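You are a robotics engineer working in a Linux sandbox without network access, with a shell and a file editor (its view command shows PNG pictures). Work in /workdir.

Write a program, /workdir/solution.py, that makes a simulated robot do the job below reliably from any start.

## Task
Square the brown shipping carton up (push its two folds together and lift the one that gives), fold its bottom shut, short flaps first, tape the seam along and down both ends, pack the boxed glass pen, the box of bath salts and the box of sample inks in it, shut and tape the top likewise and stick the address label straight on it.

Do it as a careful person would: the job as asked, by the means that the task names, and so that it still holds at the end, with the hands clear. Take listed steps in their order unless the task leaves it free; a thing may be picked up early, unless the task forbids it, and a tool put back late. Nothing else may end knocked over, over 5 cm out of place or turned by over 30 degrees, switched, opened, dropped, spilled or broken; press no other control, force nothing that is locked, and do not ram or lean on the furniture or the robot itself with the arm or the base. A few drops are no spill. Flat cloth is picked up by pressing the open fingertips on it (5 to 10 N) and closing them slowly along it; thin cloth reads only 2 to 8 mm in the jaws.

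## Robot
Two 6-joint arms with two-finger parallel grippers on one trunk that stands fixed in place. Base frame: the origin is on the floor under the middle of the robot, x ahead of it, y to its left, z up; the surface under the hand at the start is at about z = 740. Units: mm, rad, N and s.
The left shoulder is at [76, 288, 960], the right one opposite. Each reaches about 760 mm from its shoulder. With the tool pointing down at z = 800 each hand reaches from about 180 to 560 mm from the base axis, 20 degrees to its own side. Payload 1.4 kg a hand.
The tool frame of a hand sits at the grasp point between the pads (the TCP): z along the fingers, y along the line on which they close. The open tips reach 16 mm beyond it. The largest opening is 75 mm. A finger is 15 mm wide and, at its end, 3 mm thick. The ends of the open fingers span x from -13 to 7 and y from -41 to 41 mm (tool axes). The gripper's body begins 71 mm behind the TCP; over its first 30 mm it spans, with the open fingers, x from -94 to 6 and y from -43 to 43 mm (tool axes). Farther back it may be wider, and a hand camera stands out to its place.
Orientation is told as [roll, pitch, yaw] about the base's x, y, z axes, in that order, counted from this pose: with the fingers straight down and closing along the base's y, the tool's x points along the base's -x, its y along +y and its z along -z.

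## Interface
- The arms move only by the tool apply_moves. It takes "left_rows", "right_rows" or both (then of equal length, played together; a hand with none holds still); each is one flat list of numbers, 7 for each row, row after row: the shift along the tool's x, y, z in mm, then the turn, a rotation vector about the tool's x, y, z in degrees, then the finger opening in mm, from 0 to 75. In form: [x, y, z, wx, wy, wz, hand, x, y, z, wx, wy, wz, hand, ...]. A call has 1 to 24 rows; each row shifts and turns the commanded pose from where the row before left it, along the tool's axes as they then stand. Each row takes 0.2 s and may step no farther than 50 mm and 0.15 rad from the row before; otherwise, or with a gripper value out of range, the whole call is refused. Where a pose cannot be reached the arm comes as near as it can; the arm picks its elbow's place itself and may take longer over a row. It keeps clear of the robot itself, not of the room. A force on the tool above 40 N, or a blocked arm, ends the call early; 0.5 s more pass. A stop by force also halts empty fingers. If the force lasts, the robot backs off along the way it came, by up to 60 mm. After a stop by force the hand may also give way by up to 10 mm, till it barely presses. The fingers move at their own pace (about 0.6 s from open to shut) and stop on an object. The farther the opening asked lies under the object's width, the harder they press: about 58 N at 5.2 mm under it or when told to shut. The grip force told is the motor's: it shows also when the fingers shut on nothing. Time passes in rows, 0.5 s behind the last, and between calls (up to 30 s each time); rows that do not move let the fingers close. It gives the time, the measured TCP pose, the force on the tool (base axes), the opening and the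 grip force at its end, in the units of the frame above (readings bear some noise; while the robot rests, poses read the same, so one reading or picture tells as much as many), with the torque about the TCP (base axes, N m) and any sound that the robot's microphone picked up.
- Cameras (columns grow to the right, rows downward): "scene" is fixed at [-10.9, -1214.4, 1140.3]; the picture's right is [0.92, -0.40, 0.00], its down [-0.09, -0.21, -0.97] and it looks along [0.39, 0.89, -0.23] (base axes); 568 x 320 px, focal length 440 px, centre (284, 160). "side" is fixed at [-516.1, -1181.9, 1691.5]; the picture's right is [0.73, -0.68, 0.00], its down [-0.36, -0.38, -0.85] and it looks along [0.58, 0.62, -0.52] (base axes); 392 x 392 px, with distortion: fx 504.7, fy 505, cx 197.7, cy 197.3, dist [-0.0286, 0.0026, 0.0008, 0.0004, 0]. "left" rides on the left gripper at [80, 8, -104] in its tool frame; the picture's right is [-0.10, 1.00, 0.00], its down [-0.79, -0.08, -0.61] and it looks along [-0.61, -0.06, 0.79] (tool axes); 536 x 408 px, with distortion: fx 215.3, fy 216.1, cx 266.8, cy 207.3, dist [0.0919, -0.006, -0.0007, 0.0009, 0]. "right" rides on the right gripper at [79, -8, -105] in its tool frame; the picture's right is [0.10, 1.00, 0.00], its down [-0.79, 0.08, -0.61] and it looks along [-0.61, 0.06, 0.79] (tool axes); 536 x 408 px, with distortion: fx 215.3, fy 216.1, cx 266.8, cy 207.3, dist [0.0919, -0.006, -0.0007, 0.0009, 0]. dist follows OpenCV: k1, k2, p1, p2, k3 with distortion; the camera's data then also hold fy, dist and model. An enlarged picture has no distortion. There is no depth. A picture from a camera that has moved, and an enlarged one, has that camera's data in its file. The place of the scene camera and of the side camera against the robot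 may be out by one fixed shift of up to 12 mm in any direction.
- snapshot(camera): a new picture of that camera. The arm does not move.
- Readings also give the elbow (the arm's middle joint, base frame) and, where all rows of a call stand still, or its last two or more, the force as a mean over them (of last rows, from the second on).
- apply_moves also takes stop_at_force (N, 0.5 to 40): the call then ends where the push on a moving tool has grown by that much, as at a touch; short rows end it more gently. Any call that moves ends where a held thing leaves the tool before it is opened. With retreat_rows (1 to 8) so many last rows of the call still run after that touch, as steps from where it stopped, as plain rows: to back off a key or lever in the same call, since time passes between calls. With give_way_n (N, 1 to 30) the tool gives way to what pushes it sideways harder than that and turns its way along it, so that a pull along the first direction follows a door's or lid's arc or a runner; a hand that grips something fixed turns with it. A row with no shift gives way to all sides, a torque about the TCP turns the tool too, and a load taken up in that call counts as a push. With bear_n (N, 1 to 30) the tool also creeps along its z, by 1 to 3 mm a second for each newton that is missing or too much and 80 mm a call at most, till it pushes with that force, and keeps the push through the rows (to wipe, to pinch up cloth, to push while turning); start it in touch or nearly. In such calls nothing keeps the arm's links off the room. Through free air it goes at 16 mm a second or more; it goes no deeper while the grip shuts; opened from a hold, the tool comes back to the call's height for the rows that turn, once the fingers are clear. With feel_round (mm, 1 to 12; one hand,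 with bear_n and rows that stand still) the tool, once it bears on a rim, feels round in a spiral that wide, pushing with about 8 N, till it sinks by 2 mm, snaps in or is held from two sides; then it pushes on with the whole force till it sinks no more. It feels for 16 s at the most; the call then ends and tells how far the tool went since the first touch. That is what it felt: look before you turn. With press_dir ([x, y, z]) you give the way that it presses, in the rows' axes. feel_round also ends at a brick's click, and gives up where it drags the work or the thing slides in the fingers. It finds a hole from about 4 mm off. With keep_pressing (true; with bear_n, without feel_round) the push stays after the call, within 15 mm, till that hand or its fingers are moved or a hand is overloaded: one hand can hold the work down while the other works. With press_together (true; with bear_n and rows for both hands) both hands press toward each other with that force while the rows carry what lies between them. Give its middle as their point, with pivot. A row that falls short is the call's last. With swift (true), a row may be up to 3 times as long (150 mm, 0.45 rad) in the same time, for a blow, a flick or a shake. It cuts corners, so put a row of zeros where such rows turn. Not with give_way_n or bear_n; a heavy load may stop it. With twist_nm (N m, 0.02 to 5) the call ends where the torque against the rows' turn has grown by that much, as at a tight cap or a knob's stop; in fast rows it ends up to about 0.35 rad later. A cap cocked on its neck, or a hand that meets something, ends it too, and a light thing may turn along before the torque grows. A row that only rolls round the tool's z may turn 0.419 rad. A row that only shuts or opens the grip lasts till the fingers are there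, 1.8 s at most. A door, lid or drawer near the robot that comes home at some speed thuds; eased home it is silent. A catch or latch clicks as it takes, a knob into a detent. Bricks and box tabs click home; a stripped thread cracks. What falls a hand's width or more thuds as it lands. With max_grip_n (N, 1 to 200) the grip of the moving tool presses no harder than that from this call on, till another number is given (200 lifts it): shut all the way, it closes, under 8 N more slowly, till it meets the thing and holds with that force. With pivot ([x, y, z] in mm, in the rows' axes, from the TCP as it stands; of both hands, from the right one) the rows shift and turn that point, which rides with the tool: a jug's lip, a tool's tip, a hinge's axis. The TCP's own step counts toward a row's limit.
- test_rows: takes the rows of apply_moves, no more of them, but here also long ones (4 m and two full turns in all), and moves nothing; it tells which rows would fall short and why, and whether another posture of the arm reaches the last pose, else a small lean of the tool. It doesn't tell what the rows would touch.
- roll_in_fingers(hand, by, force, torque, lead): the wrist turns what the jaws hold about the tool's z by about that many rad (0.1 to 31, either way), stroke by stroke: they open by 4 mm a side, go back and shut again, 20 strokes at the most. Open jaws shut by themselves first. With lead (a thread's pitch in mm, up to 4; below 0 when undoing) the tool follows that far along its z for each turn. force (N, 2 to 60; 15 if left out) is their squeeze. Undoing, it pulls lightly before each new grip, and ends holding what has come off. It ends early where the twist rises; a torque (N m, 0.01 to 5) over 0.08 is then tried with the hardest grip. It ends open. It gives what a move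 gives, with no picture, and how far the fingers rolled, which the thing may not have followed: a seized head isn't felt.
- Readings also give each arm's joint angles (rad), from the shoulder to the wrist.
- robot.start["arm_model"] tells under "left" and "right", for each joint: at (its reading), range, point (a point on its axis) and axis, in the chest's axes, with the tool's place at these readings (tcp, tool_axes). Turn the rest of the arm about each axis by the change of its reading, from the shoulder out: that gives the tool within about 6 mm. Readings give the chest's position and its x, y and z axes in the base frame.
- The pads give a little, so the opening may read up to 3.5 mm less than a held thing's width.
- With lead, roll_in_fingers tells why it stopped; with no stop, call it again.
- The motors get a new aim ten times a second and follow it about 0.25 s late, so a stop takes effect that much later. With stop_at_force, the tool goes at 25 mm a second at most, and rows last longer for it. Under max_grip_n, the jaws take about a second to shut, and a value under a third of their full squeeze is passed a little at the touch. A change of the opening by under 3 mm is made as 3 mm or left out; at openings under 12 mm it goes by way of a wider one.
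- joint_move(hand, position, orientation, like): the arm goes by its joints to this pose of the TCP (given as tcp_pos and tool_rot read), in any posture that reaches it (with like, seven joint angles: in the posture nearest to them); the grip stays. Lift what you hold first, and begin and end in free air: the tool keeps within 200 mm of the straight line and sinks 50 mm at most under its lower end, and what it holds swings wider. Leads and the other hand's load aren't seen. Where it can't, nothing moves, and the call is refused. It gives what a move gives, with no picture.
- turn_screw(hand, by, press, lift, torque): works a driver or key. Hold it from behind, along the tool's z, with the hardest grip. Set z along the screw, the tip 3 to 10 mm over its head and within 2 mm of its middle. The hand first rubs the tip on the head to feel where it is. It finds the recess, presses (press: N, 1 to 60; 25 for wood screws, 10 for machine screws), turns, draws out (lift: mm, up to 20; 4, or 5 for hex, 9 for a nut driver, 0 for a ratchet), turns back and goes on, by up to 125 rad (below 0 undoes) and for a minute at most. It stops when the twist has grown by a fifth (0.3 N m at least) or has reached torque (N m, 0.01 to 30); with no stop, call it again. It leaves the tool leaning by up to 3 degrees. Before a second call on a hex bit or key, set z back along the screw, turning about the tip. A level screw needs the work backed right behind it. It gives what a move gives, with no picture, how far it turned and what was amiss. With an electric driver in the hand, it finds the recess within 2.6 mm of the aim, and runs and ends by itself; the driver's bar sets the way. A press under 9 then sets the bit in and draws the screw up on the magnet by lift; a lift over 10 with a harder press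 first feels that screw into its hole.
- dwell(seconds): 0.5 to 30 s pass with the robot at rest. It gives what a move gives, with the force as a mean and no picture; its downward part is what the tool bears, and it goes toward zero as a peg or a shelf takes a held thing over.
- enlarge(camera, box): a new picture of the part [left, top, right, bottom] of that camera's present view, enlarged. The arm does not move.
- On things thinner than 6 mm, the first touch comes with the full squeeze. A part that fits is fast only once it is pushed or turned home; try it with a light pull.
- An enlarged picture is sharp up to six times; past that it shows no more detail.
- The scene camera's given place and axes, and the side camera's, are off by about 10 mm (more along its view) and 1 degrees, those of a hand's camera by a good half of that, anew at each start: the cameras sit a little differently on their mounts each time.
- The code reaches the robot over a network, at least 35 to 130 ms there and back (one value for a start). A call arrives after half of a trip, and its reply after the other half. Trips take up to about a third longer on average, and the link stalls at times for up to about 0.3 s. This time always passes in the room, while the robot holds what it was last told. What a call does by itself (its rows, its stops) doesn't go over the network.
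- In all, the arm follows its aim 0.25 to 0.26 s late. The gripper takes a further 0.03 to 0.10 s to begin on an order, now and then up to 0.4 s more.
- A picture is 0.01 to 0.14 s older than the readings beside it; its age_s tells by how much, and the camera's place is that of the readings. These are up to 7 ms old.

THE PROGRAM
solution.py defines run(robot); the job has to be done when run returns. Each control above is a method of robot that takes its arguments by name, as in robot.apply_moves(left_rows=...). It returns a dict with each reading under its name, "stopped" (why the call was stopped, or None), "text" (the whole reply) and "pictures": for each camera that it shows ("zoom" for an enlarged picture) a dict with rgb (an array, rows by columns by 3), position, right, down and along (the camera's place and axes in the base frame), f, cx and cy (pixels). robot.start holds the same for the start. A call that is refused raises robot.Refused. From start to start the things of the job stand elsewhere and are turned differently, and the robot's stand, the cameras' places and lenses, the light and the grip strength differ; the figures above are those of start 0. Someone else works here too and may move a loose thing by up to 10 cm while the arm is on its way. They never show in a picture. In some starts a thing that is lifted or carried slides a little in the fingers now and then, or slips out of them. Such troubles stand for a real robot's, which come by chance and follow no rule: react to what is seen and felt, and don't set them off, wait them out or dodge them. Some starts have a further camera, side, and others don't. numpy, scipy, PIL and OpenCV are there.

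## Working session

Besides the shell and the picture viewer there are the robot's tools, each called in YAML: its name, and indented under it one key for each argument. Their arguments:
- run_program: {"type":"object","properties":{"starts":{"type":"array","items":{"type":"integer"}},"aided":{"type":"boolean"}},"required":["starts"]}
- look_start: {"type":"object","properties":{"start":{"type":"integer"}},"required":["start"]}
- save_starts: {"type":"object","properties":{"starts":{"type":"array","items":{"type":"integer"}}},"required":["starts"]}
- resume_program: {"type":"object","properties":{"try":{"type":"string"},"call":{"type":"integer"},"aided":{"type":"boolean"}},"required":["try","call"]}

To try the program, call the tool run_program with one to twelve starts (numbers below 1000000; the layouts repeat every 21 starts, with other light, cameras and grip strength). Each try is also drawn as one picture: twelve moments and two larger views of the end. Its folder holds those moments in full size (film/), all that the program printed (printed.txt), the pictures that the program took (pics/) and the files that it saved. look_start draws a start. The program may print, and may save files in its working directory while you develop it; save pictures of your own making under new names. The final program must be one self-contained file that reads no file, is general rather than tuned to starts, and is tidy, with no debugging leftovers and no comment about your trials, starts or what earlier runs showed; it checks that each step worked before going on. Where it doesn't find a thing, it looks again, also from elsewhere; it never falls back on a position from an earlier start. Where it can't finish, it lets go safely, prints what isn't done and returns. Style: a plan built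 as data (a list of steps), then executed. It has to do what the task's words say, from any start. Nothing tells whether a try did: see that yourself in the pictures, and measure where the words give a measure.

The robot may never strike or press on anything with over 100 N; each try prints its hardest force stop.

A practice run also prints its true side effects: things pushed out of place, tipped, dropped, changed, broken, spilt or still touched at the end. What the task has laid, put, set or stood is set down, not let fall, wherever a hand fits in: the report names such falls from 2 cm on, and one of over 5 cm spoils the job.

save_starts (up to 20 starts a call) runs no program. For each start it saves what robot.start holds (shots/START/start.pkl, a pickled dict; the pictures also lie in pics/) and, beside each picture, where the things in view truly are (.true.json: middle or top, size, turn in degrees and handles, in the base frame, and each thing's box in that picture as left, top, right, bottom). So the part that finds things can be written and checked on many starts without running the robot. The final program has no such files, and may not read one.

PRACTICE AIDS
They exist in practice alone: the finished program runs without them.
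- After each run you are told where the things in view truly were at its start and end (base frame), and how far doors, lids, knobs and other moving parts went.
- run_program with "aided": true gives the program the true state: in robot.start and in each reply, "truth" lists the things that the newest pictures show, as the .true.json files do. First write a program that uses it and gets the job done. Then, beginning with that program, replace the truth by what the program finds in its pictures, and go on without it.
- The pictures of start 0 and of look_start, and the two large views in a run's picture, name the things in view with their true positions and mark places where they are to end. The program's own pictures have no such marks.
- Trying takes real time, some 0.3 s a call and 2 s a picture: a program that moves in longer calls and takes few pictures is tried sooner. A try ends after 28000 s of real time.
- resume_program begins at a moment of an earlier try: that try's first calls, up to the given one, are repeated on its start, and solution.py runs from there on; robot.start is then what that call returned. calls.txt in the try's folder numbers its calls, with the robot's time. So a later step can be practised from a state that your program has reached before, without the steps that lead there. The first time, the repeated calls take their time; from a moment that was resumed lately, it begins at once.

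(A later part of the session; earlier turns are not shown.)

```bash
cd /workdir && cat src/handling.py
```

```text
# ----------------------------------------------------------------------------------------------------------------------
# Handling the carton with the fingertips
# ----------------------------------------------------------------------------------------------------------------------


def downward_turns(count, rolls):
    """Orientations of a tool, spread evenly from straight down to a little above level."""
    k = np.arange(count) + 0.5
    heights, bearings = -1 + 1.15 * k / count, k * np.pi * (3 - np.sqrt(5))
    ways = np.column_stack([np.sqrt(1 - heights ** 2) * np.cos(bearings), np.sqrt(1 - heights ** 2) * np.sin(bearings), heights])
    return np.array([axes(way, Z) @ rot(Z, roll) for way in ways for roll in np.arange(rolls) * 360 / rolls])


COARSE_TURNS, FINE_TURNS = downward_turns(90, 16), downward_turns(220, 16)
RISE = 20                                                         # how far over their middles the upright carton's walls are clamped
STEEPEST = 13                                                     # fingertips that point down farther slide on an upright wall
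LEVEL_TURNS = np.array([axes(rot(Z, swing) @ rot(X, -pitch) @ Y, Z) @ rot(Z, roll)
                        for pitch in (8, STEEPEST) for swing in range(-44, 17, 4) for roll in range(0, 360, 20)])
TABLE_TOP = Box(pose(), [0, -2000, 0], [2000, 2000, TABLE])


def touching(point, normal, turns):
    """For each orientation, the tool's pose with which the fingertips touch a surface at this point."""
    depth = (-(normal @ turns) @ TIP_CORNERS.T).max(axis=-1)
    return poses_of(point + depth[..., None] * normal - turns @ TIP, turns)


def fingertip_layers(points, normals, lean, weight=1.0, turns=FINE_TURNS, steady=True):
    """The poses with which closed fingertips may touch each of these points, leaning by so much at most, and their costs.

    A steady hand keeps its orientation."""
    leans = np.degrees(np.arccos(-normals @ turns[:, :, 2].T))
    allowed = leans < lean
    useful = allowed.all(axis=0) if steady else allowed.any(axis=0)
    return dict(layers=[touching(point, normal, turns[useful]) for point, normal in zip(points, normals)],
                costs=np.where(allowed, weight * (leans / 60) ** 2, np.inf)[:, useful], links=steady or None)


def paired_turns(rolls, leans):
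    """Orientations with which both open fingertips touch a face that looks along y, and which may follow which."""
    turns = np.array([rot(Y, roll) @ axes(-Y, X) @ rot(Y, lean) for roll in rolls for lean in leans])
    roll, lean = np.divmod(np.arange(len(turns)), len(leans))
    return turns, (roll[:, None] == roll) & (np.abs(lean[:, None] - lean) <= 2), np.tile(leans, len(rolls))


Carry = namedtuple("Carry", "ways grips pushes end")
Bend = namedtuple("Bend", "ways bed phases")
Press = namedtuple("Press", "ways stages tracks pushes braces", defaults=[{}])
Fold = namedtuple("Fold", "press wall_of angles")
Creasing = namedtuple("Creasing", "last place radii moments")
Touch = namedtuple("Touch", "tip tilt force opening", defaults=[0 * Z, 0])
Hold = namedtuple("Hold", "corner left right")
Phase = namedtuple("Phase", "holds settle wait", defaults=[False, 0])

DRAGS = [(lean, [x, y, 9], [190, -y, 12.5]) for lean in (30, 40) for x, y in ((-40, 0), (-80, 0), (-80, -40), (-80, 40))]
SET = 0.6                                                         # the share of a bend that a crease keeps
CREASINGS = {SHORT_WALLS: Creasing(148, 0, ([0, 90, 148], [62, 56, 38]), ([17, 60, 90, 150], [350, 370, 260, 170])),
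             LONG_WALLS: Creasing(90, -20, ([0, 90], [60, 54]), ([14, 25, 55, 70, 90], [350, 430, 430, 340, 260]))}


def row_at(rows, place):
    """What lies at a place between rows."""
    k = min(int(place), len(rows) - 2)
    return (k + 1 - place) * np.array(rows[k]) + (place - k) * np.array(rows[k + 1])


def inward_and_up(normal):
    """The direction into a surface, and the part of the upward one that lies in it."""
    normal = unit(normal)
    return np.array([-normal, Z - normal[2] * normal])


def stroke(creasing, start):
    """Rows of a flap's angle, the fingertips' distance from its crease and their force, for folding it on from an angle."""
    angles = np.linspace(start, creasing.last, 2 + int((creasing.last - start) / 18))
    radii, moments = np.interp(angles, *creasing.radii), np.interp(angles, *creasing.moments)
    return np.column_stack([angles, radii, moments * np.minimum((angles - start) / (15 + 0.4 * start), 1) / radii])


def at_folds(corner, share=1.0, left_off=(0, 0, 0), right_off=(0, 0, 0)):
    """The left fingertips on the table at the left fold, and the right ones pushing the right fold toward them."""
    sine, cosine, beyond = np.sin(np.radians(corner)), np.cos(np.radians(corner)), max(corner - 90, 0)
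    fold = np.array([LENGTH / 2 + WIDTH * cosine + BOARD * sine + 5 - beyond / 15, 0, WIDTH * sine - 3.2 + beyond / 10])
    force = share * np.interp(corner, [5, 8, 12, 20, 30, 45, 60, 90], [24, 22, 19, 14, 10, 7, 5, 4])
    push, down = force * unit(fold + LENGTH / 2 * X), (2 + 0.15 * force) * (not np.any(left_off))
    return Hold(corner, Touch(np.add([-117, 0, 1], left_off), np.interp(corner, [60, 100], [45, 57]), push * [1, 1, 0] - down * Z),
                Touch(fold + right_off, np.interp(corner, [0, 30, 80, 110], [0, -10, -10, 8]), -push))


def astride(corner, along=0.0, down=0.0, right_off=(0, 0, 0), left_off=(0, 0, 0), opening=32):
    """The right fingers astride the raised fold, one on the upper wall and one on the right wall; the left ones at the left fold."""
    tilt, slope = np.interp(corner, [104, 136], [-30, -10]), np.radians(max(corner, 60))
    half = rot(Y, -tilt) @ X * opening / 2
    fold = LENGTH / 2 * X + rot(Y, -corner) @ X * WIDTH + BOARD * np.array([1 / np.tan(slope / 2), 0, 2])
    on_wall = fold + 2 * half[2] * np.array([1 / np.tan(slope), 0, 1])
    return Hold(corner, at_folds(max(corner, 100), 0.7, left_off).left,
                Touch(on_wall - half + right_off, tilt, np.array([-along, 0, -down]), opening))


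ASIDE = (-115, 0, 170)


def raising(corner):
    """The phases that push the two folds together until the walls lean past upright, and let them spring back."""
    def beyond(*angles):
        return [at_folds(max(angle, corner)) for angle in angles]
    return [Phase([at_folds(corner, 0, (-18, 0, 40), (15, 0, 48)), at_folds(corner, 0, (-7, 0, 0.5), (10, 0, 0))], settle=True),
            Phase([at_folds(corner, 0)] + beyond(2, 5, 8, 13)),
            Phase(beyond(19, 24, 30, 42, 54)),
            Phase(beyond(66, 78, 90, 100, 108, 116), wait=12),
            Phase([at_folds(104, 0), at_folds(90, 0), at_folds(76, 0), at_folds(62, 0, (-12, 0, 3), (12, 0, 0)),
                   at_folds(62, 0, (-24, 0, 45), (17, 0, 50))])]


def overbending(corner, wait=15):
    """The phases that take the walls from their resting angle to their stop, from where they spring back square."""
    return [Phase([astride(corner, right_off=(12, 0, 34)), astride(corner, right_off=(11, 0, 6))], settle=True),
            Phase([astride(corner, 0, 1, (9, 0, 0)), astride(corner, 1, 1.5), astride((corner + 90) / 2, 3, 2.5), astride(90, 3.5, 3),
                   astride(102, 3.5, 4), astride(114, 1, 7.5)]),
            Phase([astride(114, 0.5, 7.5, left_off=off) for off in ((-26, 0, 10), (-62, 0, 60), ASIDE)]),
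            Phase([astride(angle, 0, 7, left_off=ASIDE) for angle in (121, 128, 136)], wait=wait),
            Phase([astride(angle, 0, down, (4, 0, 0), ASIDE) for angle, down in ((125, 4), (114, 3), (102, 2), (90, 1))]
                  + [astride(90, 0, 0, off, ASIDE) for off in ((10, 0, 6), (14, 0, 36))])]


class Handling:
    """What the two hands do with the carton."""

    def __init__(self, rig):
        self.rig, self.carton, self.guesses, self.bent = rig, None, [], []

    def place_carton(self, carton):
        self.carton = carton
        self.rig.obstacles["carton"] = carton.boxes()

    def expect(self, carton, *alternatives, bent=()):
        """Notes what the carton should be like after the next action, what else it may be like, and which flaps are bent."""
        self.guesses, self.bent = [carton, self.carton, *alternatives], bent

    def has_room(self, stages, margin=3.0):
        """Whether the carton keeps clear of all other things in these stages."""
        outlines = [np.vstack([box.skeleton() for box in stage.boxes()]) for stage in stages]
        points = np.vstack(outlines + [outline * [1, 1, 0] + Z * (TABLE + height)
                                       for outline, stage in zip(outlines, stages) if stage.corner < 100 for height in (15, 74)])
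        return all(box.distance(points).min() > margin - self.rig.squeeze for box in self.rig.besides("carton"))

    def go_to(self, ways, grips=None):
        """Takes the hands through free air to where their ways begin."""
        self.rig.fingers(grips or dict.fromkeys(ways, 0))
        self.rig.gather({arm: way.qs[0] for arm, way in ways.items()})
        self.rig.settle(*ways, within=1.2)
        self.note("arrived")

    def plan_touches(self, tracks, stages, leans, away=((20, 0), (20, 0)), **limits):
        """Ways for the closed fingertips along rows of points and normals, leaning by so much at most.

        They begin and end away from the surface: off it and above it by the first of these pairs, and by the others in turn."""
        rows = [0, *range(len(stages)), *[-1] * (len(away) - 1)]
        offs, heights = np.array([away[0], *[(0, 0)] * len(stages), *away[1:]]).T
        wishes, touched = {}, [[TABLE_TOP, *stages[row].boxes()] for row in rows]
        for arm, track in tracks.items():
            points, normals = np.array(track)[rows].swapaxes(0, 1)
            points = points + offs[:, None] * normals + np.outer(heights, Z)
            lean = np.broadcast_to(leans[arm], len(stages))[rows, None]
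            wishes[arm] = dict(**fingertip_layers(points, normals, lean, **limits), grip=0, ignore=("carton", "table"), room=4, touched=touched)
        return self.rig.plan_both(wishes)

    def plan_slide(self, carton, goal):
        """How two fingertips drag the flat carton to another site, or None."""
        stages = [carton] + [carton.copy(frame) for frame in line([carton.frame, goal.frame], 40, 8)]
        for lean, *spots in DRAGS if self.has_room(stages[2:] + stages[-1:]) else ():
            tracks = {arm: np.array([apply(bed_of(stage), spot) for stage in stages]) for arm, spot in zip(self.rig.arms, spots)}
            ways = self.plan_touches({arm: [(point, Z) for point in track] for arm, track in tracks.items()}, stages, dict.fromkeys(tracks, lean))
            if ways:
                return Carry(ways, None, {arm: unit(track[-1] - track[0] + 1e-6) for arm, track in tracks.items()}, stages[-1])
        return None

    def slide(self, plan):
        rig, ways = self.rig, plan.ways
        self.expect(plan.end)
        self.go_to(ways)
        rig.straight({arm: way.poses[[1, 1]] for arm, way in ways.items()}, {arm: [0 * Z, -5 * Z] for arm in ways}, rows=3)
        rig.straight({arm: way.poses[2:-1] for arm, way in ways.items()}, {arm: 1.7 * plan.pushes[arm] - 5 * Z for arm in ways}, step=10)
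        self.place_carton(plan.end)
        rig.straight({arm: way.poses[-2:] for arm, way in ways.items()}, rows=3)

    def plan_bending(self, carton, phases):
        """How both hands' closed fingertips go through the holds of these phases on the lying carton, or None."""
        def hand(touch, pitch):
            turned = bed[:3, :3] @ rot(X, pitch) @ axes(rot(Y, -touch.tilt) @ -Z, -Y)
            return pose(apply(bed, touch.tip) - turned @ TIP, turned)
        bed, holds, pitches = bed_of(carton), [hold for phase in phases for hold in phase.holds], np.arange(-24, 49, 12)
        stages = [lying_carton(bed, hold.corner) for hold in holds]
        ways = self.has_room(stages[::2]) and self.rig.plan_both({
            arm: dict(layers=[[hand(getattr(hold, arm.name), pitch) for pitch in pitches] for hold in holds], costs=(pitches / 40) ** 2,
                      links=np.abs(pitches[:, None] - pitches) <= 12, grip=getattr(holds[0], arm.name).opening, ignore=("carton", "table"), room=2,
                      touched=[[TABLE_TOP, *stage.boxes()] for stage in stages])
            for arm in self.rig.arms})
        return Bend(ways, bed, phases) if ways else None

    def bend(self, plan):
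        """Takes the fingertips through the phases, and checks that the carton keeps up with them."""
        rig, (ways, bed, phases), done = self.rig, plan, 0
        self.expect(*(lying_carton(bed, corner) for corner in (phases[-1].holds[-1].corner + 3, 78, 48, 32, 16)))
        self.go_to(ways, {arm: getattr(phases[0].holds[0], arm.name).opening for arm in ways})
        for phase in phases:
            part, done = slice(done, done + len(phase.holds)), done + len(phase.holds)
            thrusts = {arm: [bed[:3, :3] @ getattr(hold, arm.name).force for hold in phase.holds] for arm in ways}
            rig.straight({arm: way.poses[part] for arm, way in ways.items()}, thrusts, rows=4)
            self.place_carton(lying_carton(bed, phase.holds[-1].corner))
            self.note("bent", phase.holds[-1].corner)
            if phase.settle:
                rig.settle(rig.right, within=0.6)
            if max(gap(arm.tool, arm.target)[0] for arm in ways) > 28:
                raise Trouble("the fingertips have slipped off the carton")
            if phase.wait:
                rig.call("dwell", seconds=phase.wait)

    def plan_tumble(self, carton, goal):
        """How the hands lift the carton between its short walls, turn it about its long axis and set it down, or None.

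        The left hand's open fingertips turn it; it pivots on the closed fingertips of the right."""
        rig = self.rig
        frames = [carton.copy(frame).rested().frame for frame in line([carton.frame, goal.frame], 70, 15)]
        frames = [carton.frame] * 2 + [shifted(frame, 20 * Z) for frame in [carton.frame] + frames] + frames[-1:] * 2
        stages = [carton.copy(frame) for frame in frames]
        spot = np.array([0, BOARD / 2, RISE * (TOP in (carton.up, goal.up))])
        faces = {arm: np.array([stage.wall(carton.short_wall(arm.side)) for stage in stages]) @ pose(spot) for arm in rig.arms}
        for face in faces.values():
            face[[0, -1]] = face[[0, -1]] @ pose(22 * Y)
        turns, links, leans = paired_turns(np.arange(0, 360, 15), np.arange(-21, 29, 7))
        drives = faces[rig.left][:, None] @ touching(0 * Y, Y, turns)
        on_wall = spot[2] + 41 * np.abs(turns[:, 2, 1]) < HEIGHT / 2 - 10
        costs = np.where(on_wall & (-drives[..., 2, 2] <= np.sin(np.radians(STEEPEST))), (leans / 25) ** 2, np.inf)
        pivots = fingertip_layers(faces[rig.right][:, :3, 3], faces[rig.right][:, :3, 1], 36, 3, LEVEL_TURNS)
        scene = dict(ignore=("carton",), touched=[stage.boxes() for stage in stages])
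        ways = self.has_room(stages[2:-1]) and rig.plan_both({rig.left: dict(layers=drives, costs=costs, links=links, grip=75, **scene),
                                                              rig.right: dict(**pivots, grip=0, **scene)})
        pushes = {arm: -face[:, :3, 1] for arm, face in faces.items()}
        return Carry(ways, {rig.left: 75, rig.right: 0}, pushes, stages[-1]) if ways else None

    def tumble(self, plan, force=9.0):
        rig, (ways, grips, pushes, end) = self.rig, plan
        self.expect(end, self.carton.at(end.site))
        self.go_to(ways, grips)
        rig.straight({arm: shifted(way.poses[1], 2 * pushes[arm][1]) for arm, way in ways.items()}, rows=5)
        rig.straight({arm: way.poses[1] for arm, way in ways.items()}, {arm: force * pushes[arm][1] for arm in ways}, rows=4)
        self.note("clamped")
        rig.straight({arm: way.poses[2:-1] for arm, way in ways.items()}, {arm: force * pushes[arm][2:-1] for arm in ways}, step=12, degrees=3)
        self.note("carried")
        self.place_carton(end)
        rig.straight({arm: way.poses[-2:] for arm, way in ways.items()}, rows=4)

    def bear(self, plan, places, extras, share=1.0):
        """Takes the fingertips to places on their ways, counted in stages, with a share of their pushes and of some extra ones."""
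        goals, forces = {}, {}
        for arm, place in places.items():
            k, poses = min(int(place), len(plan.stages) - 2), plan.ways[arm].poses
            goals[arm] = blend(poses[k + 1], poses[k + 2], place - k)
            forces[arm] = share * (row_at(plan.pushes[arm], place) + extras[arm] @ inward_and_up(row_at(plan.tracks[arm], place)[1]))
        self.rig.straight(goals, forces, rows=2)

    def work_along(self, plan, parts, within, hold=0):
        """Takes the fingertips through the stages in so many steps each, pushing into the card and up along it as hard as it takes to
        keep within so many mm of their ways. Gives the place that they have got to and their extra pushes."""
        self.go_to(plan.ways)
        extras, last = dict.fromkeys(plan.ways, np.zeros(2)), len(plan.stages) - 1
        for place in [*np.linspace(0, last, int(last * parts) + 1), *[last] * hold]:
            bracing = [arm for arm, since in plan.braces.items() if place > since]
            extras.update(dict.fromkeys(bracing, np.zeros(2)))
            ways = {arm: inward_and_up(row_at(plan.tracks[arm], place)[1]) for arm in extras if arm not in bracing}
            for _ in range(4):
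                self.bear(plan, dict.fromkeys(extras, place), extras)
                lags = np.array([ways[arm] @ arm.lag() for arm in ways])
                lags[:, 1] -= np.clip(lags[:, 1], -3, 3)
                for arm, lag in zip(ways, lags):
                    extras[arm] = np.clip(extras[arm] + 0.6 * lag * [arm.stiffness(ways[arm][0]), arm.stiffness(Z)], [-5, -3], [9, 5])
                self.note("borne", place, *(arm.thrust for arm in self.rig.arms))
                if np.abs(lags).max() < within * (0.5 if place == last else 1):
                    break
            if np.abs(lags).max() > 20 or lags[:, 0].max() > 12:
                return place - 0.01, extras
            if place == last and hold:
                self.rig.call("dwell", seconds=2)
        return last, extras

    def pull_up(self, arms):
        """Takes hands that have lost their way on the carton straight up from where they are."""
        self.rig.straight({arm: arm.tool for arm in arms}, rows=2)
        for arm, _ in product(arms, range(3)):
            with suppress(Trouble):
                self.rig.straight({arm: shifted(arm.target, 25 * Z - 6 * unit((arm.target[:3, 3] - arm.chain.points[0]) * [1, 1, 0]))})

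    def plan_push(self, carton, goal):
        """How two fingertips push the standing carton toward another site, or None.

        They slide on its walls. So they either shove it crosswise by a long wall, or move it lengthwise and turn it by its short walls;
        where these are out of reach, they guide or turn it between its long walls."""
        def between_long_walls(lever):
            leftward = np.sign(seam_of(carton)[1, 1]) * Y
            return {arm: (arm.side * ((WIDTH / 2 + BOARD) * leftward + lever * np.cross(Z, leftward)), arm.side * leftward) for arm in arms}

        turning, arms = goal.site[2] - carton.site[2], self.rig.arms
        midway = seam_of(carton.at((carton.site + goal.site) / 2))
        lengthwise, crosswise, _ = (goal.site - carton.site) * [1, 1, 0] @ midway[:3, :3]
        normal, lever = -np.sign(crosswise) * Y, np.clip(140 * turning / (abs(lengthwise) + 1), -45, 45)
        shove = (abs(crosswise) / 6, crosswise * midway[:3, 1] + np.clip(turning, -abs(crosswise) / 2, abs(crosswise) / 2) * Z,
                 {arm: ((WIDTH / 2 + BOARD) * normal - 70 * arm.side * X, normal) for arm in arms})
        twirl = (max(abs(lengthwise) / 6, abs(turning) / 3), lengthwise * midway[:3, 0] + turning * Z,
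                 {arm: (-arm.side * ((LENGTH / 2 + BOARD) * X + lever * Y), -arm.side * X) for arm in arms})
        guide = (abs(crosswise) / 7, crosswise * midway[:3, 1], between_long_walls(0))
        swing = (min(abs(turning) / 15, 1), np.clip(turning, -30, 30) * Z, between_long_walls(60 * np.sign(turning)))
        for need, move, touches in sorted([shove, twirl, guide, swing], key=lambda choice: -choice[0]):
            stages = [carton] + [carton.copy(frame) for frame in line([carton.frame, carton.at(carton.site + move).frame], 30, 12)]
            tracks = {arm: [(apply(seam, point - 42 * Z), seam[:3, :3] @ normal) for seam in map(seam_of, stages)] for arm, (point, normal) in touches.items()}
            ways = need >= 1 and self.has_room(stages[1:]) and self.plan_touches(
                tracks, stages, dict.fromkeys(arms, 70), [(20, 0), (16, 0), (30, 130)], weight=2, turns=COARSE_TURNS, steady=False)
            if ways:
                return Press(ways, stages, tracks, dict.fromkeys(arms, np.zeros((len(stages), 3))))
        return None

    def push(self, plan):
        self.expect(plan.stages[-1])
        place, _ = self.work_along(plan, 2, 4)
        self.note("pushed")
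        self.rig.obstacles["carton"] = self.carton.boxes() + plan.stages[-1].boxes()
        if place < len(plan.stages) - 1:
            self.pull_up(plan.ways)
        else:
            self.rig.straight({arm: way.poses[-2:] for arm, way in plan.ways.items()})

    def plan_folding(self, carton, walls):
        """How the closed fingertips fold the upper flaps of the short or the long walls, or None.

        The short flaps are folded together. Of the long ones, the first is folded while the other hand holds the carton low on the
        second flap, and the second while the first is held down."""
        end, arms, creasing = carton.up, self.rig.arms, CREASINGS[walls]
        wall_of = {arm: carton.short_wall(arm.side) if walls == SHORT_WALLS else carton.long_wall(arm.side) for arm in arms}
        starts = {arm: min(carton.flaps[wall, end], 80) for arm, wall in wall_of.items()}
        strokes = {arm: stroke(creasing, min(starts.values()) if walls == SHORT_WALLS else starts[arm]) for arm in arms}
        angles, tracks, pushes, braces, leans = {}, {}, {}, {}, dict.fromkeys(arms, 80)
        if walls == LONG_WALLS:
            second, leader = sorted(arms, key=lambda arm: starts[arm] - 8 * arm.side)
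            holding = [[starts[second] + 1.4 * push, 34, push] for push in strokes[leader][:, 2] * np.cos(np.radians(strokes[leader][:, 0]))]
            holding[-1], count = [starts[second] - 12, 40, 0], len(strokes[second]) + 1
            braces[leader], leans[leader] = len(holding) - 1, [80] * len(holding) + [36] * count
            strokes = {leader: np.vstack([strokes[leader], [[90, 54, 14]] * count]),
                       second: np.vstack([holding, [starts[second] - 8, 60, 0], strokes[second]])}
        for arm in arms:
            faces = np.array([carton.flap(wall_of[arm], end, angle) for angle in strokes[arm][:, 0]])
            place = creasing.place * arm.side + apply(inv(faces[0]), carton.frame[:3, 3])[0]
            tracks[arm] = [(apply(face, [place, BOARD / 2, radius]), face[:3, 1]) for face, radius in zip(faces, strokes[arm][:, 1])]
            angles[arm], pushes[arm] = strokes[arm][:, 0], -faces[:, :3, 1] * strokes[arm][:, 2:]
        for arm, since in braces.items():
            pushes[arm][since:] -= pushes[self.rig.other(arm)][since:] * [1, 1, 0]
        stages = [carton.folded([wall_of[arms[0]]], end, ours).folded([wall_of[arms[1]]], end, theirs) for ours, theirs in zip(*angles.values())]
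        ways = self.plan_touches(tracks, stages, leans, [(14, 0), (0, 0)], weight=4, turns=COARSE_TURNS, steady=False)
        return ways and Fold(Press(ways, stages, tracks, pushes, braces), wall_of, angles)

    def fold(self, plan, hold=3):
        """Folds flaps step by step, holds them for their creases to set, and lets them spring back. Tells whether they went all the way."""
        (press, wall_of, angles), carton = plan, self.carton
        flaps = [(wall, carton.up) for wall in wall_of.values()]
        self.expect(carton, bent=flaps)
        place, extras = self.work_along(press, 2.3, 6, hold)
        self.note("folded", place)
        places, backs = np.linspace(0, place, 200), {}
        for arm, wall in wall_of.items():
            passed = np.interp(places, range(len(press.stages)), angles[arm])
            resting = max(SET * passed[-1], carton.flaps[wall, carton.up])
            backs[arm] = [max(places[passed <= angle], default=0) for angle in np.linspace(passed[-1], resting - 6, 5)[1:]]
            carton = carton.folded([wall], carton.up, resting)
        self.expect(carton, bent=flaps)
        if place < len(press.stages) - 1:
            self.pull_up(press.ways)
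            return False
        for k, share in enumerate((0.6, 0.3, 0.1, 0)):
            self.bear(press, {arm: back[k] for arm, back in backs.items()}, extras, share)
        self.place_carton(carton)
        self.rig.straight({arm: shifted(arm.target, 22 * unit(0.7 * Z + row_at(press.tracks[arm], back[-1])[1])) for arm, back in backs.items()})
        with suppress(Trouble):
            self.rig.straight({arm: shifted(arm.target, 20 * Z) for arm in backs})
        return True
```

```bash
cd /workdir && cat src/job.py
```

```text
# ----------------------------------------------------------------------------------------------------------------------
# The job
# ----------------------------------------------------------------------------------------------------------------------

TAPING_GRASPS = [gun_grasp(True, lean) for lean in (-12, -6, 0)]
GUN_CHOICES = {(False, 30): 0, (False, 22): 0.5, (False, 14): 2, (False, 6): 5, (True, -12): 0, (True, -24): 0.3, (True, 0): 0.3, (True, 10): 2,
               (False, 35): 3, (False, 30, 10): 3, (False, 35, 12): 6, (False, 35, 20): 10, (False, 38, 26): 16, (False, 35, -12): 6}
GUN_GRASPS = [gun_grasp(*choice) for choice in GUN_CHOICES], list(GUN_CHOICES.values())
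IDEAL_SITES = {SIDE: (410, -200, -5), BOTTOM: (430, -170, 3), TOP: (450, -165, 3)}
SLANTS = (40, 33)                                                 # by how much the carton may be turned for taping
SHIFTS = np.array(sorted(np.mgrid[-120:121:15, -165:76:15, 0:1].reshape(3, -1).T, key=lambda shift: np.hypot(shift[0], 1.3 * shift[1])))
TURNED_SHIFTS = (SHIFTS[:, None] + np.outer([0, -8, 8], Z)).reshape(-1, 3)
UNSEEN = [Box(pose(), [0, -1100, 0], [1200, 500, TABLE + 80]), Box(pose(), [-300, 420, 0], [1200, 600, 2000]),
          Box(pose([550, 0, TABLE], rot(Y, 22)), [0, -650, 0], [300, 20, 310])]           # kept clear of till the room is known


CREASED = 40                                                      # the angle from which a flap counts as creased
NO_ROOM = "there is no room to work in"


def shut(carton):
    return carton.folded(WALLS, carton.up, 90)


def roomiest(sites, suits, leeways=(9, 4, 0)):
    """The first of these sites that suits even if the carton misses it by as much as may be."""
    misses = np.array([[1, 0.6, -0.25], [1, 0.6, 0.25], [-1, -0.6, 0]])
    suiting = tee(filter(suits, sites), len(leeways))
    return first((site for leeway, sites in zip(leeways, suiting) for site in sites if all(map(suits, site + leeway * misses))), NO_ROOM)


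class Job:
    """For each step, a method that does it and one that tells whether it is done."""

    def __init__(self, robot):
        rig = self.rig = Rig(robot)
        self.calibration, self.sight, self.hands = Calibration(rig), Sight(rig), Handling(rig)
        self.carrying = Carrying(rig, self.sight)
        self.packing, self.taping, self.labelling = Packing(rig, self.carrying), Taping(rig, self.hands), Labelling(rig, self.hands)
        self.goods = {thing.name: thing for thing in (boxed("pen", "purple", [200, 44, 33], 1.0), boxed("bath salts", "yellow", [100, 55, 40], 2.0),
                                                      boxed("inks", "teal", [80, 52, 45], 1.5))}
        self.gun, self.label = Gun(), Label()
        self.sites, self.slants = {}, {}                           # where the carton is squared and each end closed, how it is taped
        self.stands, self.landings = {}, {}                        # where it can be tumbled, where it shall be when an end has come up
        self.moved, self.packed, self.attempt = set(), set(), 0
        self.label_laid = self.label_pressed = False
        rig.obstacles["unseen"] = UNSEEN

    def see_carton(self):
        """The carton, looked at anew if it has been touched."""
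        hands = self.hands
        if hands.guesses:
            hands.place_carton(self.sight.find_carton(hands.guesses, hands.bent))
            hands.guesses = []
        return hands.carton

    # Getting to know the place

    def find_mounts(self):
        for arm in self.rig.arms:
            if not arm.mounted and not arm.find_mount(self.rig.look(arm)):
                arm.find_mount(self.sight.scan(arm.name, (250, 600), (-400, 100)))

    def mounts_found(self):
        return all(arm.mounted for arm in self.rig.arms)

    def calibrate(self):
        rig, calibration = self.rig, self.calibration
        for arm in (rig.right, rig.left):
            calibration.add(rig.look(arm))
        for arm in (rig.right, rig.left):
            rig.park(rig.other(arm))
            for _ in range(14):
                if calibration.count(arm) >= 8:
                    break
                view = calibration.next_view(arm) if calibration.views else None
                if view is None:
                    calibration.add(self.sight.scan(arm.name, (250, 700), (-500, 50)))
                else:
                    rig.travel(arm, view)
                    calibration.add(rig.look(arm))

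    def calibrated(self):
        return all(self.calibration.count(arm) >= 7 for arm in self.rig.arms)

    def survey(self):
        sight = self.sight
        pictures = self.calibration.pictures() + [sight.scan(*area) for area in AREAS[:4]]
        carton = lying_carton(self.calibration.carton, 2)
        sight.table = table = find_table(pictures, carton.corners()[:, 0].min())
        self.rig.obstacles["room"] = room_boxes(table, first([find_board(pictures, table)], "the board with the instructions is not found"))
        for thing in [self.label, self.gun, *self.goods.values()]:
            sight.search(thing, pictures)
        self.hands.place_carton(carton)
        self.calibration.views.clear()
        del self.rig.obstacles["unseen"]

    def surveyed(self):
        return self.hands.carton is not None

    # Making room

    def plan_taping(self, carton, grasps=TAPING_GRASPS):
        for grasp in grasps:
            with self.rig.right.supposing(**load_of(self.gun, grasp), grip=self.gun.width), self.rig.without(self.gun.name):
                strip = self.taping.plan(shut(carton), grasp)
            if strip:
                return strip
        return None

    def plan_closing(self, carton):
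        """How to fold the long flaps, where the seam can be taped as well; or None."""
        return self.plan_taping(carton) and self.hands.plan_folding(carton.folded(SHORT_WALLS, carton.up, 90), LONG_WALLS)

    def suits_lying(self, carton):
        """Whether the carton can be squared and stood up from where it lies."""
        hands = self.hands
        return (self.sight.on_table(carton.frame[:3, 3], 70) and hands.plan_bending(carton, raising(2))
                and hands.plan_bending(carton, overbending(64)) and self.plan_tumble(carton, BOTTOM, 3))

    def suits_closing(self, carton, slant, leeway):
        """Whether the standing carton can be closed at its site, also if it stands a little nearer or farther."""
        hands, slanted = self.hands, [carton.at([carton.site[0] + off, carton.site[1], slant]) for off in (0, -leeway, leeway)]
        return (self.sight.on_table(carton.frame[:3, 3], 90) and hands.has_room([carton, *slanted], 10) and all(map(self.plan_taping, slanted))
                and hands.plan_push(carton, slanted[0]) and hands.plan_folding(carton, SHORT_WALLS) and self.plan_closing(slanted[0]))

    def suits_turning(self, carton):
        """Whether the carton, with its bottom shut, can be stood upright from where it lies."""
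        return self.plan_turn(carton, carton.at(carton.site, TOP))

    def handover_spots(self, thing):
        """Places where a box may be set down for the right hand, and how awkward they are for it."""
        spots = np.array([thing.lying(x, y, yaw) for x in range(240, 541, 20) for y in range(-40, 181, 20) for yaw in range(0, 360, 15)])
        spots = spots[self.carrying.room_at(thing, spots) > 10]
        return spots, self.carrying.rate(self.rig.right, thing, spots, packing_grasps(thing)).min(axis=1)

    def suits_packing(self, carton, spots):
        """Whether the right hand can pack the carton at its site, with so many places beside it to take each box from."""
        with self.rig.without(carton=carton.boxes()):
            return self.sight.on_table(carton.frame[:3, 3], 85) and self.hands.has_room([carton], 10) and all(
                (self.handover_spots(thing)[1] < 10).sum() >= spots and self.packing.plan(carton, thing, packing_grasps(thing)[0])
                for thing in self.goods.values())

    def choose_sites(self):
        """Chooses where the carton shall lie and stand, as if the gun and the goods were out of the way."""
        tube, sites, stands = Carton(np.eye(4)), self.sites, self.stands
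        tray = tube.folded(WALLS, BOTTOM, 90)
        with self.rig.without(self.gun.name, *self.goods):
            for up, carton in ((TOP, tray), (BOTTOM, tube)):
                choices = ((site, slant, leeway) for leeway in (12, 0) for site in IDEAL_SITES[up] + SHIFTS for slant in SLANTS)
                sites[up], self.slants[up], _ = first((c for c in choices if self.suits_closing(carton.at(c[0], up), *c[1:])), NO_ROOM)
            choices = (site for spots in (14, 2) for site in sites[TOP] + SHIFTS[:90] if self.suits_packing(tray.at(site, TOP), spots))
            self.landings = {BOTTOM: sites[BOTTOM], TOP: first(choices, NO_ROOM)}
            stands[TOP] = roomiest(self.landings[TOP] + TURNED_SHIFTS, lambda site: self.suits_turning(tray.at(site, SIDE)))
            stands[BOTTOM] = roomiest(sites[BOTTOM] + TURNED_SHIFTS, lambda site: self.plan_tumble(tray.at(site, BOTTOM), TOP, 1))
            sites[SIDE] = roomiest(IDEAL_SITES[SIDE] + TURNED_SHIFTS[:300], lambda site: self.suits_lying(tube.at(site, SIDE)), (16, 9, 4, 0))

    def sites_chosen(self):
        return SIDE in self.sites

    def crowding(self, thing, frames):
        """For frames of a thing, by how many mm it reaches into the space that the hands need round the carton."""
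        frames, balls, (xs, ys, _) = np.reshape(frames, (-1, 4, 4)), thing.balls(), np.transpose([*self.sites.values(), *self.stands.values(), *self.landings.values()])
        space = Box(pose(), [-500, ys.min() - 330, 0], [xs.max() + 180, ys.max() + 300, 2000])
        centres = balls[:, :3] @ frames[:, :3, :3].transpose(0, 2, 1) + frames[:, None, :3, 3]
        return np.maximum((balls[:, 3] - space.distance(centres)).max(axis=1), 0)

    def crowding_goods(self):
        return [thing for thing in self.goods.values() if thing.name not in self.moved and self.crowding(thing, thing.frame) > 0]

    def move_goods(self, thing, spots, costs, dragging):
        """The left hand takes a box to the best of these spots. Tells whether it can."""
        choices = np.array([(flipped, lean, roll) for flipped in (0, 1) for lean in range(-40, 41, 10) for roll in (0, -8, 8, -15, 15)])
        grasps, awkward = [box_grasp(thing, *choice) for choice in choices], np.abs(choices) ** [1, 1, 3] @ [0, 0.05, 0.007]
        if dragging and (self.carrying.rate(self.rig.left, thing, thing.frame, grasps) + awkward).min() > 12:
            self.carrying.drag(self.rig.left, thing, grasps, awkward)
        return self.carrying.move(self.rig.left, thing, grasps, awkward, spots, costs)

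    def clear_goods(self):
        while self.crowding_goods():
            for dragging, thing in product((False, True), sorted(self.crowding_goods(), key=lambda thing: -thing.frame[1, 3])):
                spots = np.array([thing.lying(x, y, yaw) for x in range(240, 661, 30) for y in range(100, 431, 25) for yaw in range(0, 360, 30)])
                if self.move_goods(thing, spots, self.crowding(thing, spots) / 3 - spots[:, 1, 3] / 60 + thing.span(spots, X) / 60, dragging):
                    self.moved.add(thing.name)
                    break
            else:
                raise Trouble("the goods cannot be moved out of the way")

    def goods_clear(self):
        return not self.crowding_goods()

    def lay_gun_ready(self):
        """Lays the gun out of the way and so that the right hand can take it in the grasp for taping."""
        gun, right = self.gun, self.rig.right
        spots = np.array([gun.lying(x, y, yaw) for x in range(300, 661, 30) for y in range(-800, -439, 30) for yaw in range(0, 360, 12)])
        costs = self.carrying.rate(right, gun, spots, TAPING_GRASPS).max(axis=1) + self.crowding(gun, spots) / 3
        if not self.carrying.move(right, gun, *GUN_GRASPS, spots, costs):
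            raise Trouble("the tape gun cannot be laid ready")
        self.moved.add(gun.name)

    def gun_ready(self):
        gun = self.gun
        within_reach = np.isfinite(self.carrying.rate(self.rig.right, gun, gun.frame, TAPING_GRASPS)).all()
        return within_reach and (gun.name in self.moved or not self.crowding(gun, gun.frame))

    def return_gun(self):
        spots = [nudged(self.gun.home, [x, y, yaw]) for x in (0, -12, 12) for y in (0, -12, 12) for yaw in (0, -8, 8)]
        costs = np.array([sum(gap(spot, self.gun.home)) for spot in spots])
        if not self.carrying.move(self.rig.right, self.gun, *GUN_GRASPS, spots, costs):
            raise Trouble("the tape gun cannot be put back")

    def gun_returned(self):
        return self.gun.home is None or np.less(gap(self.gun.frame, self.gun.home), (28, 15)).all()

    # Squaring the carton, and turning it

    def slide(self):
        self.hands.expect(self.hands.carton)
        carton = self.see_carton()
        goal = lying_carton(bed_of(carton.copy(corner=90).at(self.sites[SIDE])), carton.corner)
        self.hands.slide(first([self.hands.plan_slide(carton, goal)], "the hands cannot slide the carton"))

    def slid(self):
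        carton = self.see_carton()
        near = np.less(gap(bed_of(carton), bed_of(carton.copy(corner=90).at(self.sites[SIDE]))), np.multiply([20, 6], 1 + self.attempt / 2)).all()
        return near and (self.attempt > 2 or self.suits_lying(lying_carton(bed_of(carton), 90)))

    def bend(self, phases):
        carton = self.see_carton()
        self.hands.bend(first([self.hands.plan_bending(carton, phases(carton.corner))], "the hands cannot reach the carton's folds"))

    def open_up(self):
        if self.see_carton().corner < 8 and not self.slid():
            self.slide()
        self.bend(raising)

    def opened_up(self):
        return self.see_carton().corner > 50

    def square(self):
        self.bend(overbending if self.opened_up() else raising)

    def squared(self):
        return self.see_carton().corner > 85

    def slanted(self, end):
        return np.r_[self.sites[end][:2], self.slants[end]]

    def bring_nearer(self, site):
        """Pushes the standing carton toward a site or, where no push helps, carries it there."""
        def remoteness(carton):
            return np.linalg.norm((carton.site - site) * [1, 1, 2])

        hands, carton = self.hands, self.hands.carton
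        goals = [carton.at(site + shift) for shift in SHIFTS[:13]]
        pushes = filter(None, (hands.plan_push(carton, goal) for goal in goals))
        push = next((push for push in pushes if remoteness(push.stages[-1]) < 0.85 * remoteness(carton)), None)
        if push:
            hands.push(push)
        else:
            hands.tumble(first((hands.plan_tumble(carton, goal) for goal in goals), "the hands cannot move the carton"))

    def arrange(self, planner, site):
        """Brings the standing carton to a site, or near it to where the planner has a plan for it, and gives that plan."""
        def suits(site):
            there = carton.at(site)
            with self.rig.without(carton=there.boxes()):
                return self.sight.on_table(there.frame[:3, 3], 80) and self.hands.has_room([there]) and planner(there)

        for attempt in range(7):
            carton = self.see_carton()
            near = (np.abs(carton.site - site) < np.multiply([20, 20, 7], 1 + attempt / 3 + self.attempt / 2)).all()
            plan = near and planner(carton)
            if plan:
                return plan
            if near or not suits(site):
                site = roomiest(site + TURNED_SHIFTS, suits, (8, 0))
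            self.bring_nearer(site)
        raise Trouble("the carton does not come to where the hands can work on it")

    def plan_turn(self, carton, goal):
        return self.sight.on_table(np.array([carton.frame, goal.frame])[:, :3, 3], [[65], [85]]).all() and self.hands.plan_tumble(carton, goal)

    def plan_tumble(self, carton, toward, choices=13):
        """How to give the carton the next quarter turn toward having an end uppermost, or None."""
        stand, landing = self.stands[toward], self.landings[toward]
        if carton.up == SIDE:
            sites = [*np.linspace(landing, stand, int(np.linalg.norm(landing - stand) / 20), False), *stand + SHIFTS[:choices]]
            goals = (carton.at(site, toward) for site in sites)
        else:
            goals = (goal for site in stand + SHIFTS[:choices] for goal in [carton.at(site, SIDE)] if toward == BOTTOM or self.suits_turning(goal))
        return next(filter(None, (self.plan_turn(carton, goal) for goal in goals)), None)

    def turn_over(self, up):
        """Tumbles the carton by quarter turns till this end of it is uppermost."""
        for _ in range(2):
            carton, planner = self.see_carton(), partial(self.plan_tumble, toward=up)
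            if carton.up == SIDE and not self.squared():
                self.square()
            elif carton.up == SIDE:
                self.hands.tumble(first(map(planner, (carton, carton.copy(corner=90))), "the hands cannot turn the carton over"))
            elif carton.up != up:
                self.hands.tumble(self.arrange(planner, self.stands[carton.up]))

    def turned_over(self, up):
        return self.see_carton().up == up

    # Closing an end

    def flap_angles(self, walls, end):
        return [self.see_carton().flaps[wall, end] for wall in walls]

    def fold_short_flaps(self, end):
        self.hands.fold(self.arrange(partial(self.hands.plan_folding, walls=SHORT_WALLS), self.sites[end]))

    def short_flaps_folded(self, end):
        return min(self.flap_angles(SHORT_WALLS, end)) > 82

    def fold_long_flaps(self, end):
        folded = self.hands.fold(self.arrange(self.plan_closing, self.slanted(end)))
        if not folded and max(self.flap_angles(LONG_WALLS, end)) < CREASED / 2:
            self.fold_short_flaps(end)

    def long_flaps_folded(self, end):
        return min(self.flap_angles(LONG_WALLS, end)) > CREASED

    def tape(self, end):
        rig, gun = self.rig, self.gun
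        if not self.long_flaps_folded(end):
            self.fold_long_flaps(end)
        if not self.gun_ready():
            self.lay_gun_ready()
        self.carrying.take(rig.right, gun, self.arrange(self.plan_taping, self.slanted(end)).grasp)
        for _ in range(2):
            self.carrying.regard(rig.right)
            strip = first([self.plan_taping(self.hands.carton, [gun.grasp])], "the gun cannot be drawn over the carton")
            rig.travel(rig.right, strip.start)
        self.taping.tape(strip, shut(self.hands.carton))
        self.carrying.set_down(rig.right, gun.frame)

    def taped(self, end):
        if min(self.flap_angles(LONG_WALLS, end)) > 80:
            if self.sight.taped(self.hands.carton, lenient=self.attempt > 1):
                return True
            self.hands.expect(self.hands.carton.folded(LONG_WALLS, end, SET * 90))
        return False

    # Packing and labelling

    def pack(self, name):
        thing, right, carrying = self.goods[name], self.rig.right, self.carrying
        grasps = packing_grasps(thing)
        self.arrange(partial(self.packing.plan, thing=thing, grasp=grasps[0]), self.landings[TOP])
        if carrying.rate(right, thing, thing.frame, grasps).min() > 10:
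            if not self.move_goods(thing, *self.handover_spots(thing), True):
                raise Trouble(f"the left hand cannot pass the {name} to the right one")
        carrying.take(right, thing, grasps[carrying.rate(right, thing, thing.frame, grasps).argmin()])
        self.packing.lower(self.hands.carton, thing)
        self.hands.expect(self.hands.carton)
        if self.sight.inside(right, thing, self.hands.carton):
            self.packed.add(name)
        else:
            self.sight.search(thing)

    def is_packed(self, name):
        return name in self.packed

    def stick_label(self):
        rig, label, labelling = self.rig, self.label, self.labelling
        if self.label_laid and self.label_on_carton() is None:
            self.sight.search(label)
            self.label_laid = self.label_pressed = False
        if not self.label_laid:
            self.arrange(partial(labelling.plan, label=label.frame), self.slanted(TOP))
            rig.park(rig.right)
            self.sight.inspect(rig.left, label)
            plan = first([labelling.plan(self.hands.carton, label.frame)], "the label cannot be reached")
            labelling.take(plan.take)
            self.label_laid = True
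            labelling.lay(plan.lay, plan.pin)
        self.hands.expect(self.hands.carton)
        labelling.dab(*first([labelling.plan_dabbing(self.hands.carton)], "the label cannot be pressed on"))
        self.label_pressed = True

    def label_on_carton(self):
        """By how many degrees the label on the carton is askew, or None where it isn't seen there."""
        spot = seam_of(self.see_carton()) @ LABEL_SPOT
        for arm, elevations in product(self.rig.arms[::-1], ((60, 88), (40, 65))):
            frame = found_near(self.label, [self.rig.watch(arm, self.label.marks(spot)[0].corners(), (180, 260), elevations)], spot, 30)
            self.note("label seen", frame is not None and gap(frame, spot))
            if frame is not None:
                return gap(frame, spot)[1]
        return None

    def labelled(self):
        askew = self.label_on_carton() if self.label_pressed else None
        return askew is not None and askew < 10

    def let_go(self):
        self.carrying.recover()

    def hands_empty(self):
        return not self.carrying.loads

    def clear_hands(self):
        for arm in self.rig.arms:
            self.rig.park(arm)

    def hands_clear(self):
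        return all(np.abs(arm.q - PARKED[arm.name]).max() < 0.3 for arm in self.rig.arms)


Step = namedtuple("Step", "name do done arguments", defaults=[()])
TRIES = 5


def closing(name, end):
    return [Step(f"fold the short flaps of the {name}", Job.fold_short_flaps, Job.short_flaps_folded, [end]),
            Step(f"fold the long flaps of the {name}", Job.fold_long_flaps, Job.long_flaps_folded, [end]),
            Step(f"tape the {name}", Job.tape, Job.taped, [end])]


TIDYING = [Step("set down what the hands hold", Job.let_go, Job.hands_empty),
           Step("put the tape gun back", Job.return_gun, Job.gun_returned),
           Step("take the hands clear", Job.clear_hands, Job.hands_clear)]
PLAN = [Step("find how the cameras sit on the hands", Job.find_mounts, Job.mounts_found),
        Step("find the carton and calibrate the arms on it", Job.calibrate, Job.calibrated),
        Step("find the table and the things on it", Job.survey, Job.surveyed),
        Step("choose where to work", Job.choose_sites, Job.sites_chosen),
        Step("move the goods out of the way", Job.clear_goods, Job.goods_clear),
        Step("lay the tape gun ready", Job.lay_gun_ready, Job.gun_ready),
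        Step("slide the flat carton to its site", Job.slide, Job.slid),
        Step("push the carton's folds together", Job.open_up, Job.opened_up),
        Step("square the carton", Job.square, Job.squared),
        Step("stand the carton bottom up", Job.turn_over, Job.turned_over, [BOTTOM]),
        *closing("bottom", BOTTOM),
        Step("stand the carton upright", Job.turn_over, Job.turned_over, [TOP]),
        *(Step(f"pack the {name}", Job.pack, Job.is_packed, [name]) for name in SEATS),
        *closing("top", TOP),
        Step("stick the label on", Job.stick_label, Job.labelled)]


def work(job, step):
    """Does a step until its check is passed. Tells whether it was."""
    troubled, job.rig.wariness = False, 0.0
    for attempt in range(TRIES + 1):
        try:
            if troubled:
                job.carrying.recover()
            job.attempt, job.rig.squeeze, troubled = attempt, 1.5 * attempt * troubled, False
            if step.done(job, *step.arguments):
                return True
            if attempt < TRIES:
                step.do(job, *step.arguments)
        except Exception as trouble:
            print(f"{step.name}: {trouble}")
            troubled = True
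    return False


def run(robot):
    job, undone = Job(robot), list(PLAN)
    while undone and work(job, undone[0]):
        undone.pop(0)
    undone += [step for step in TIDYING if not work(job, step)]
    print("Not done: " + "; ".join(step.name for step in undone) if undone else "Done.")
```

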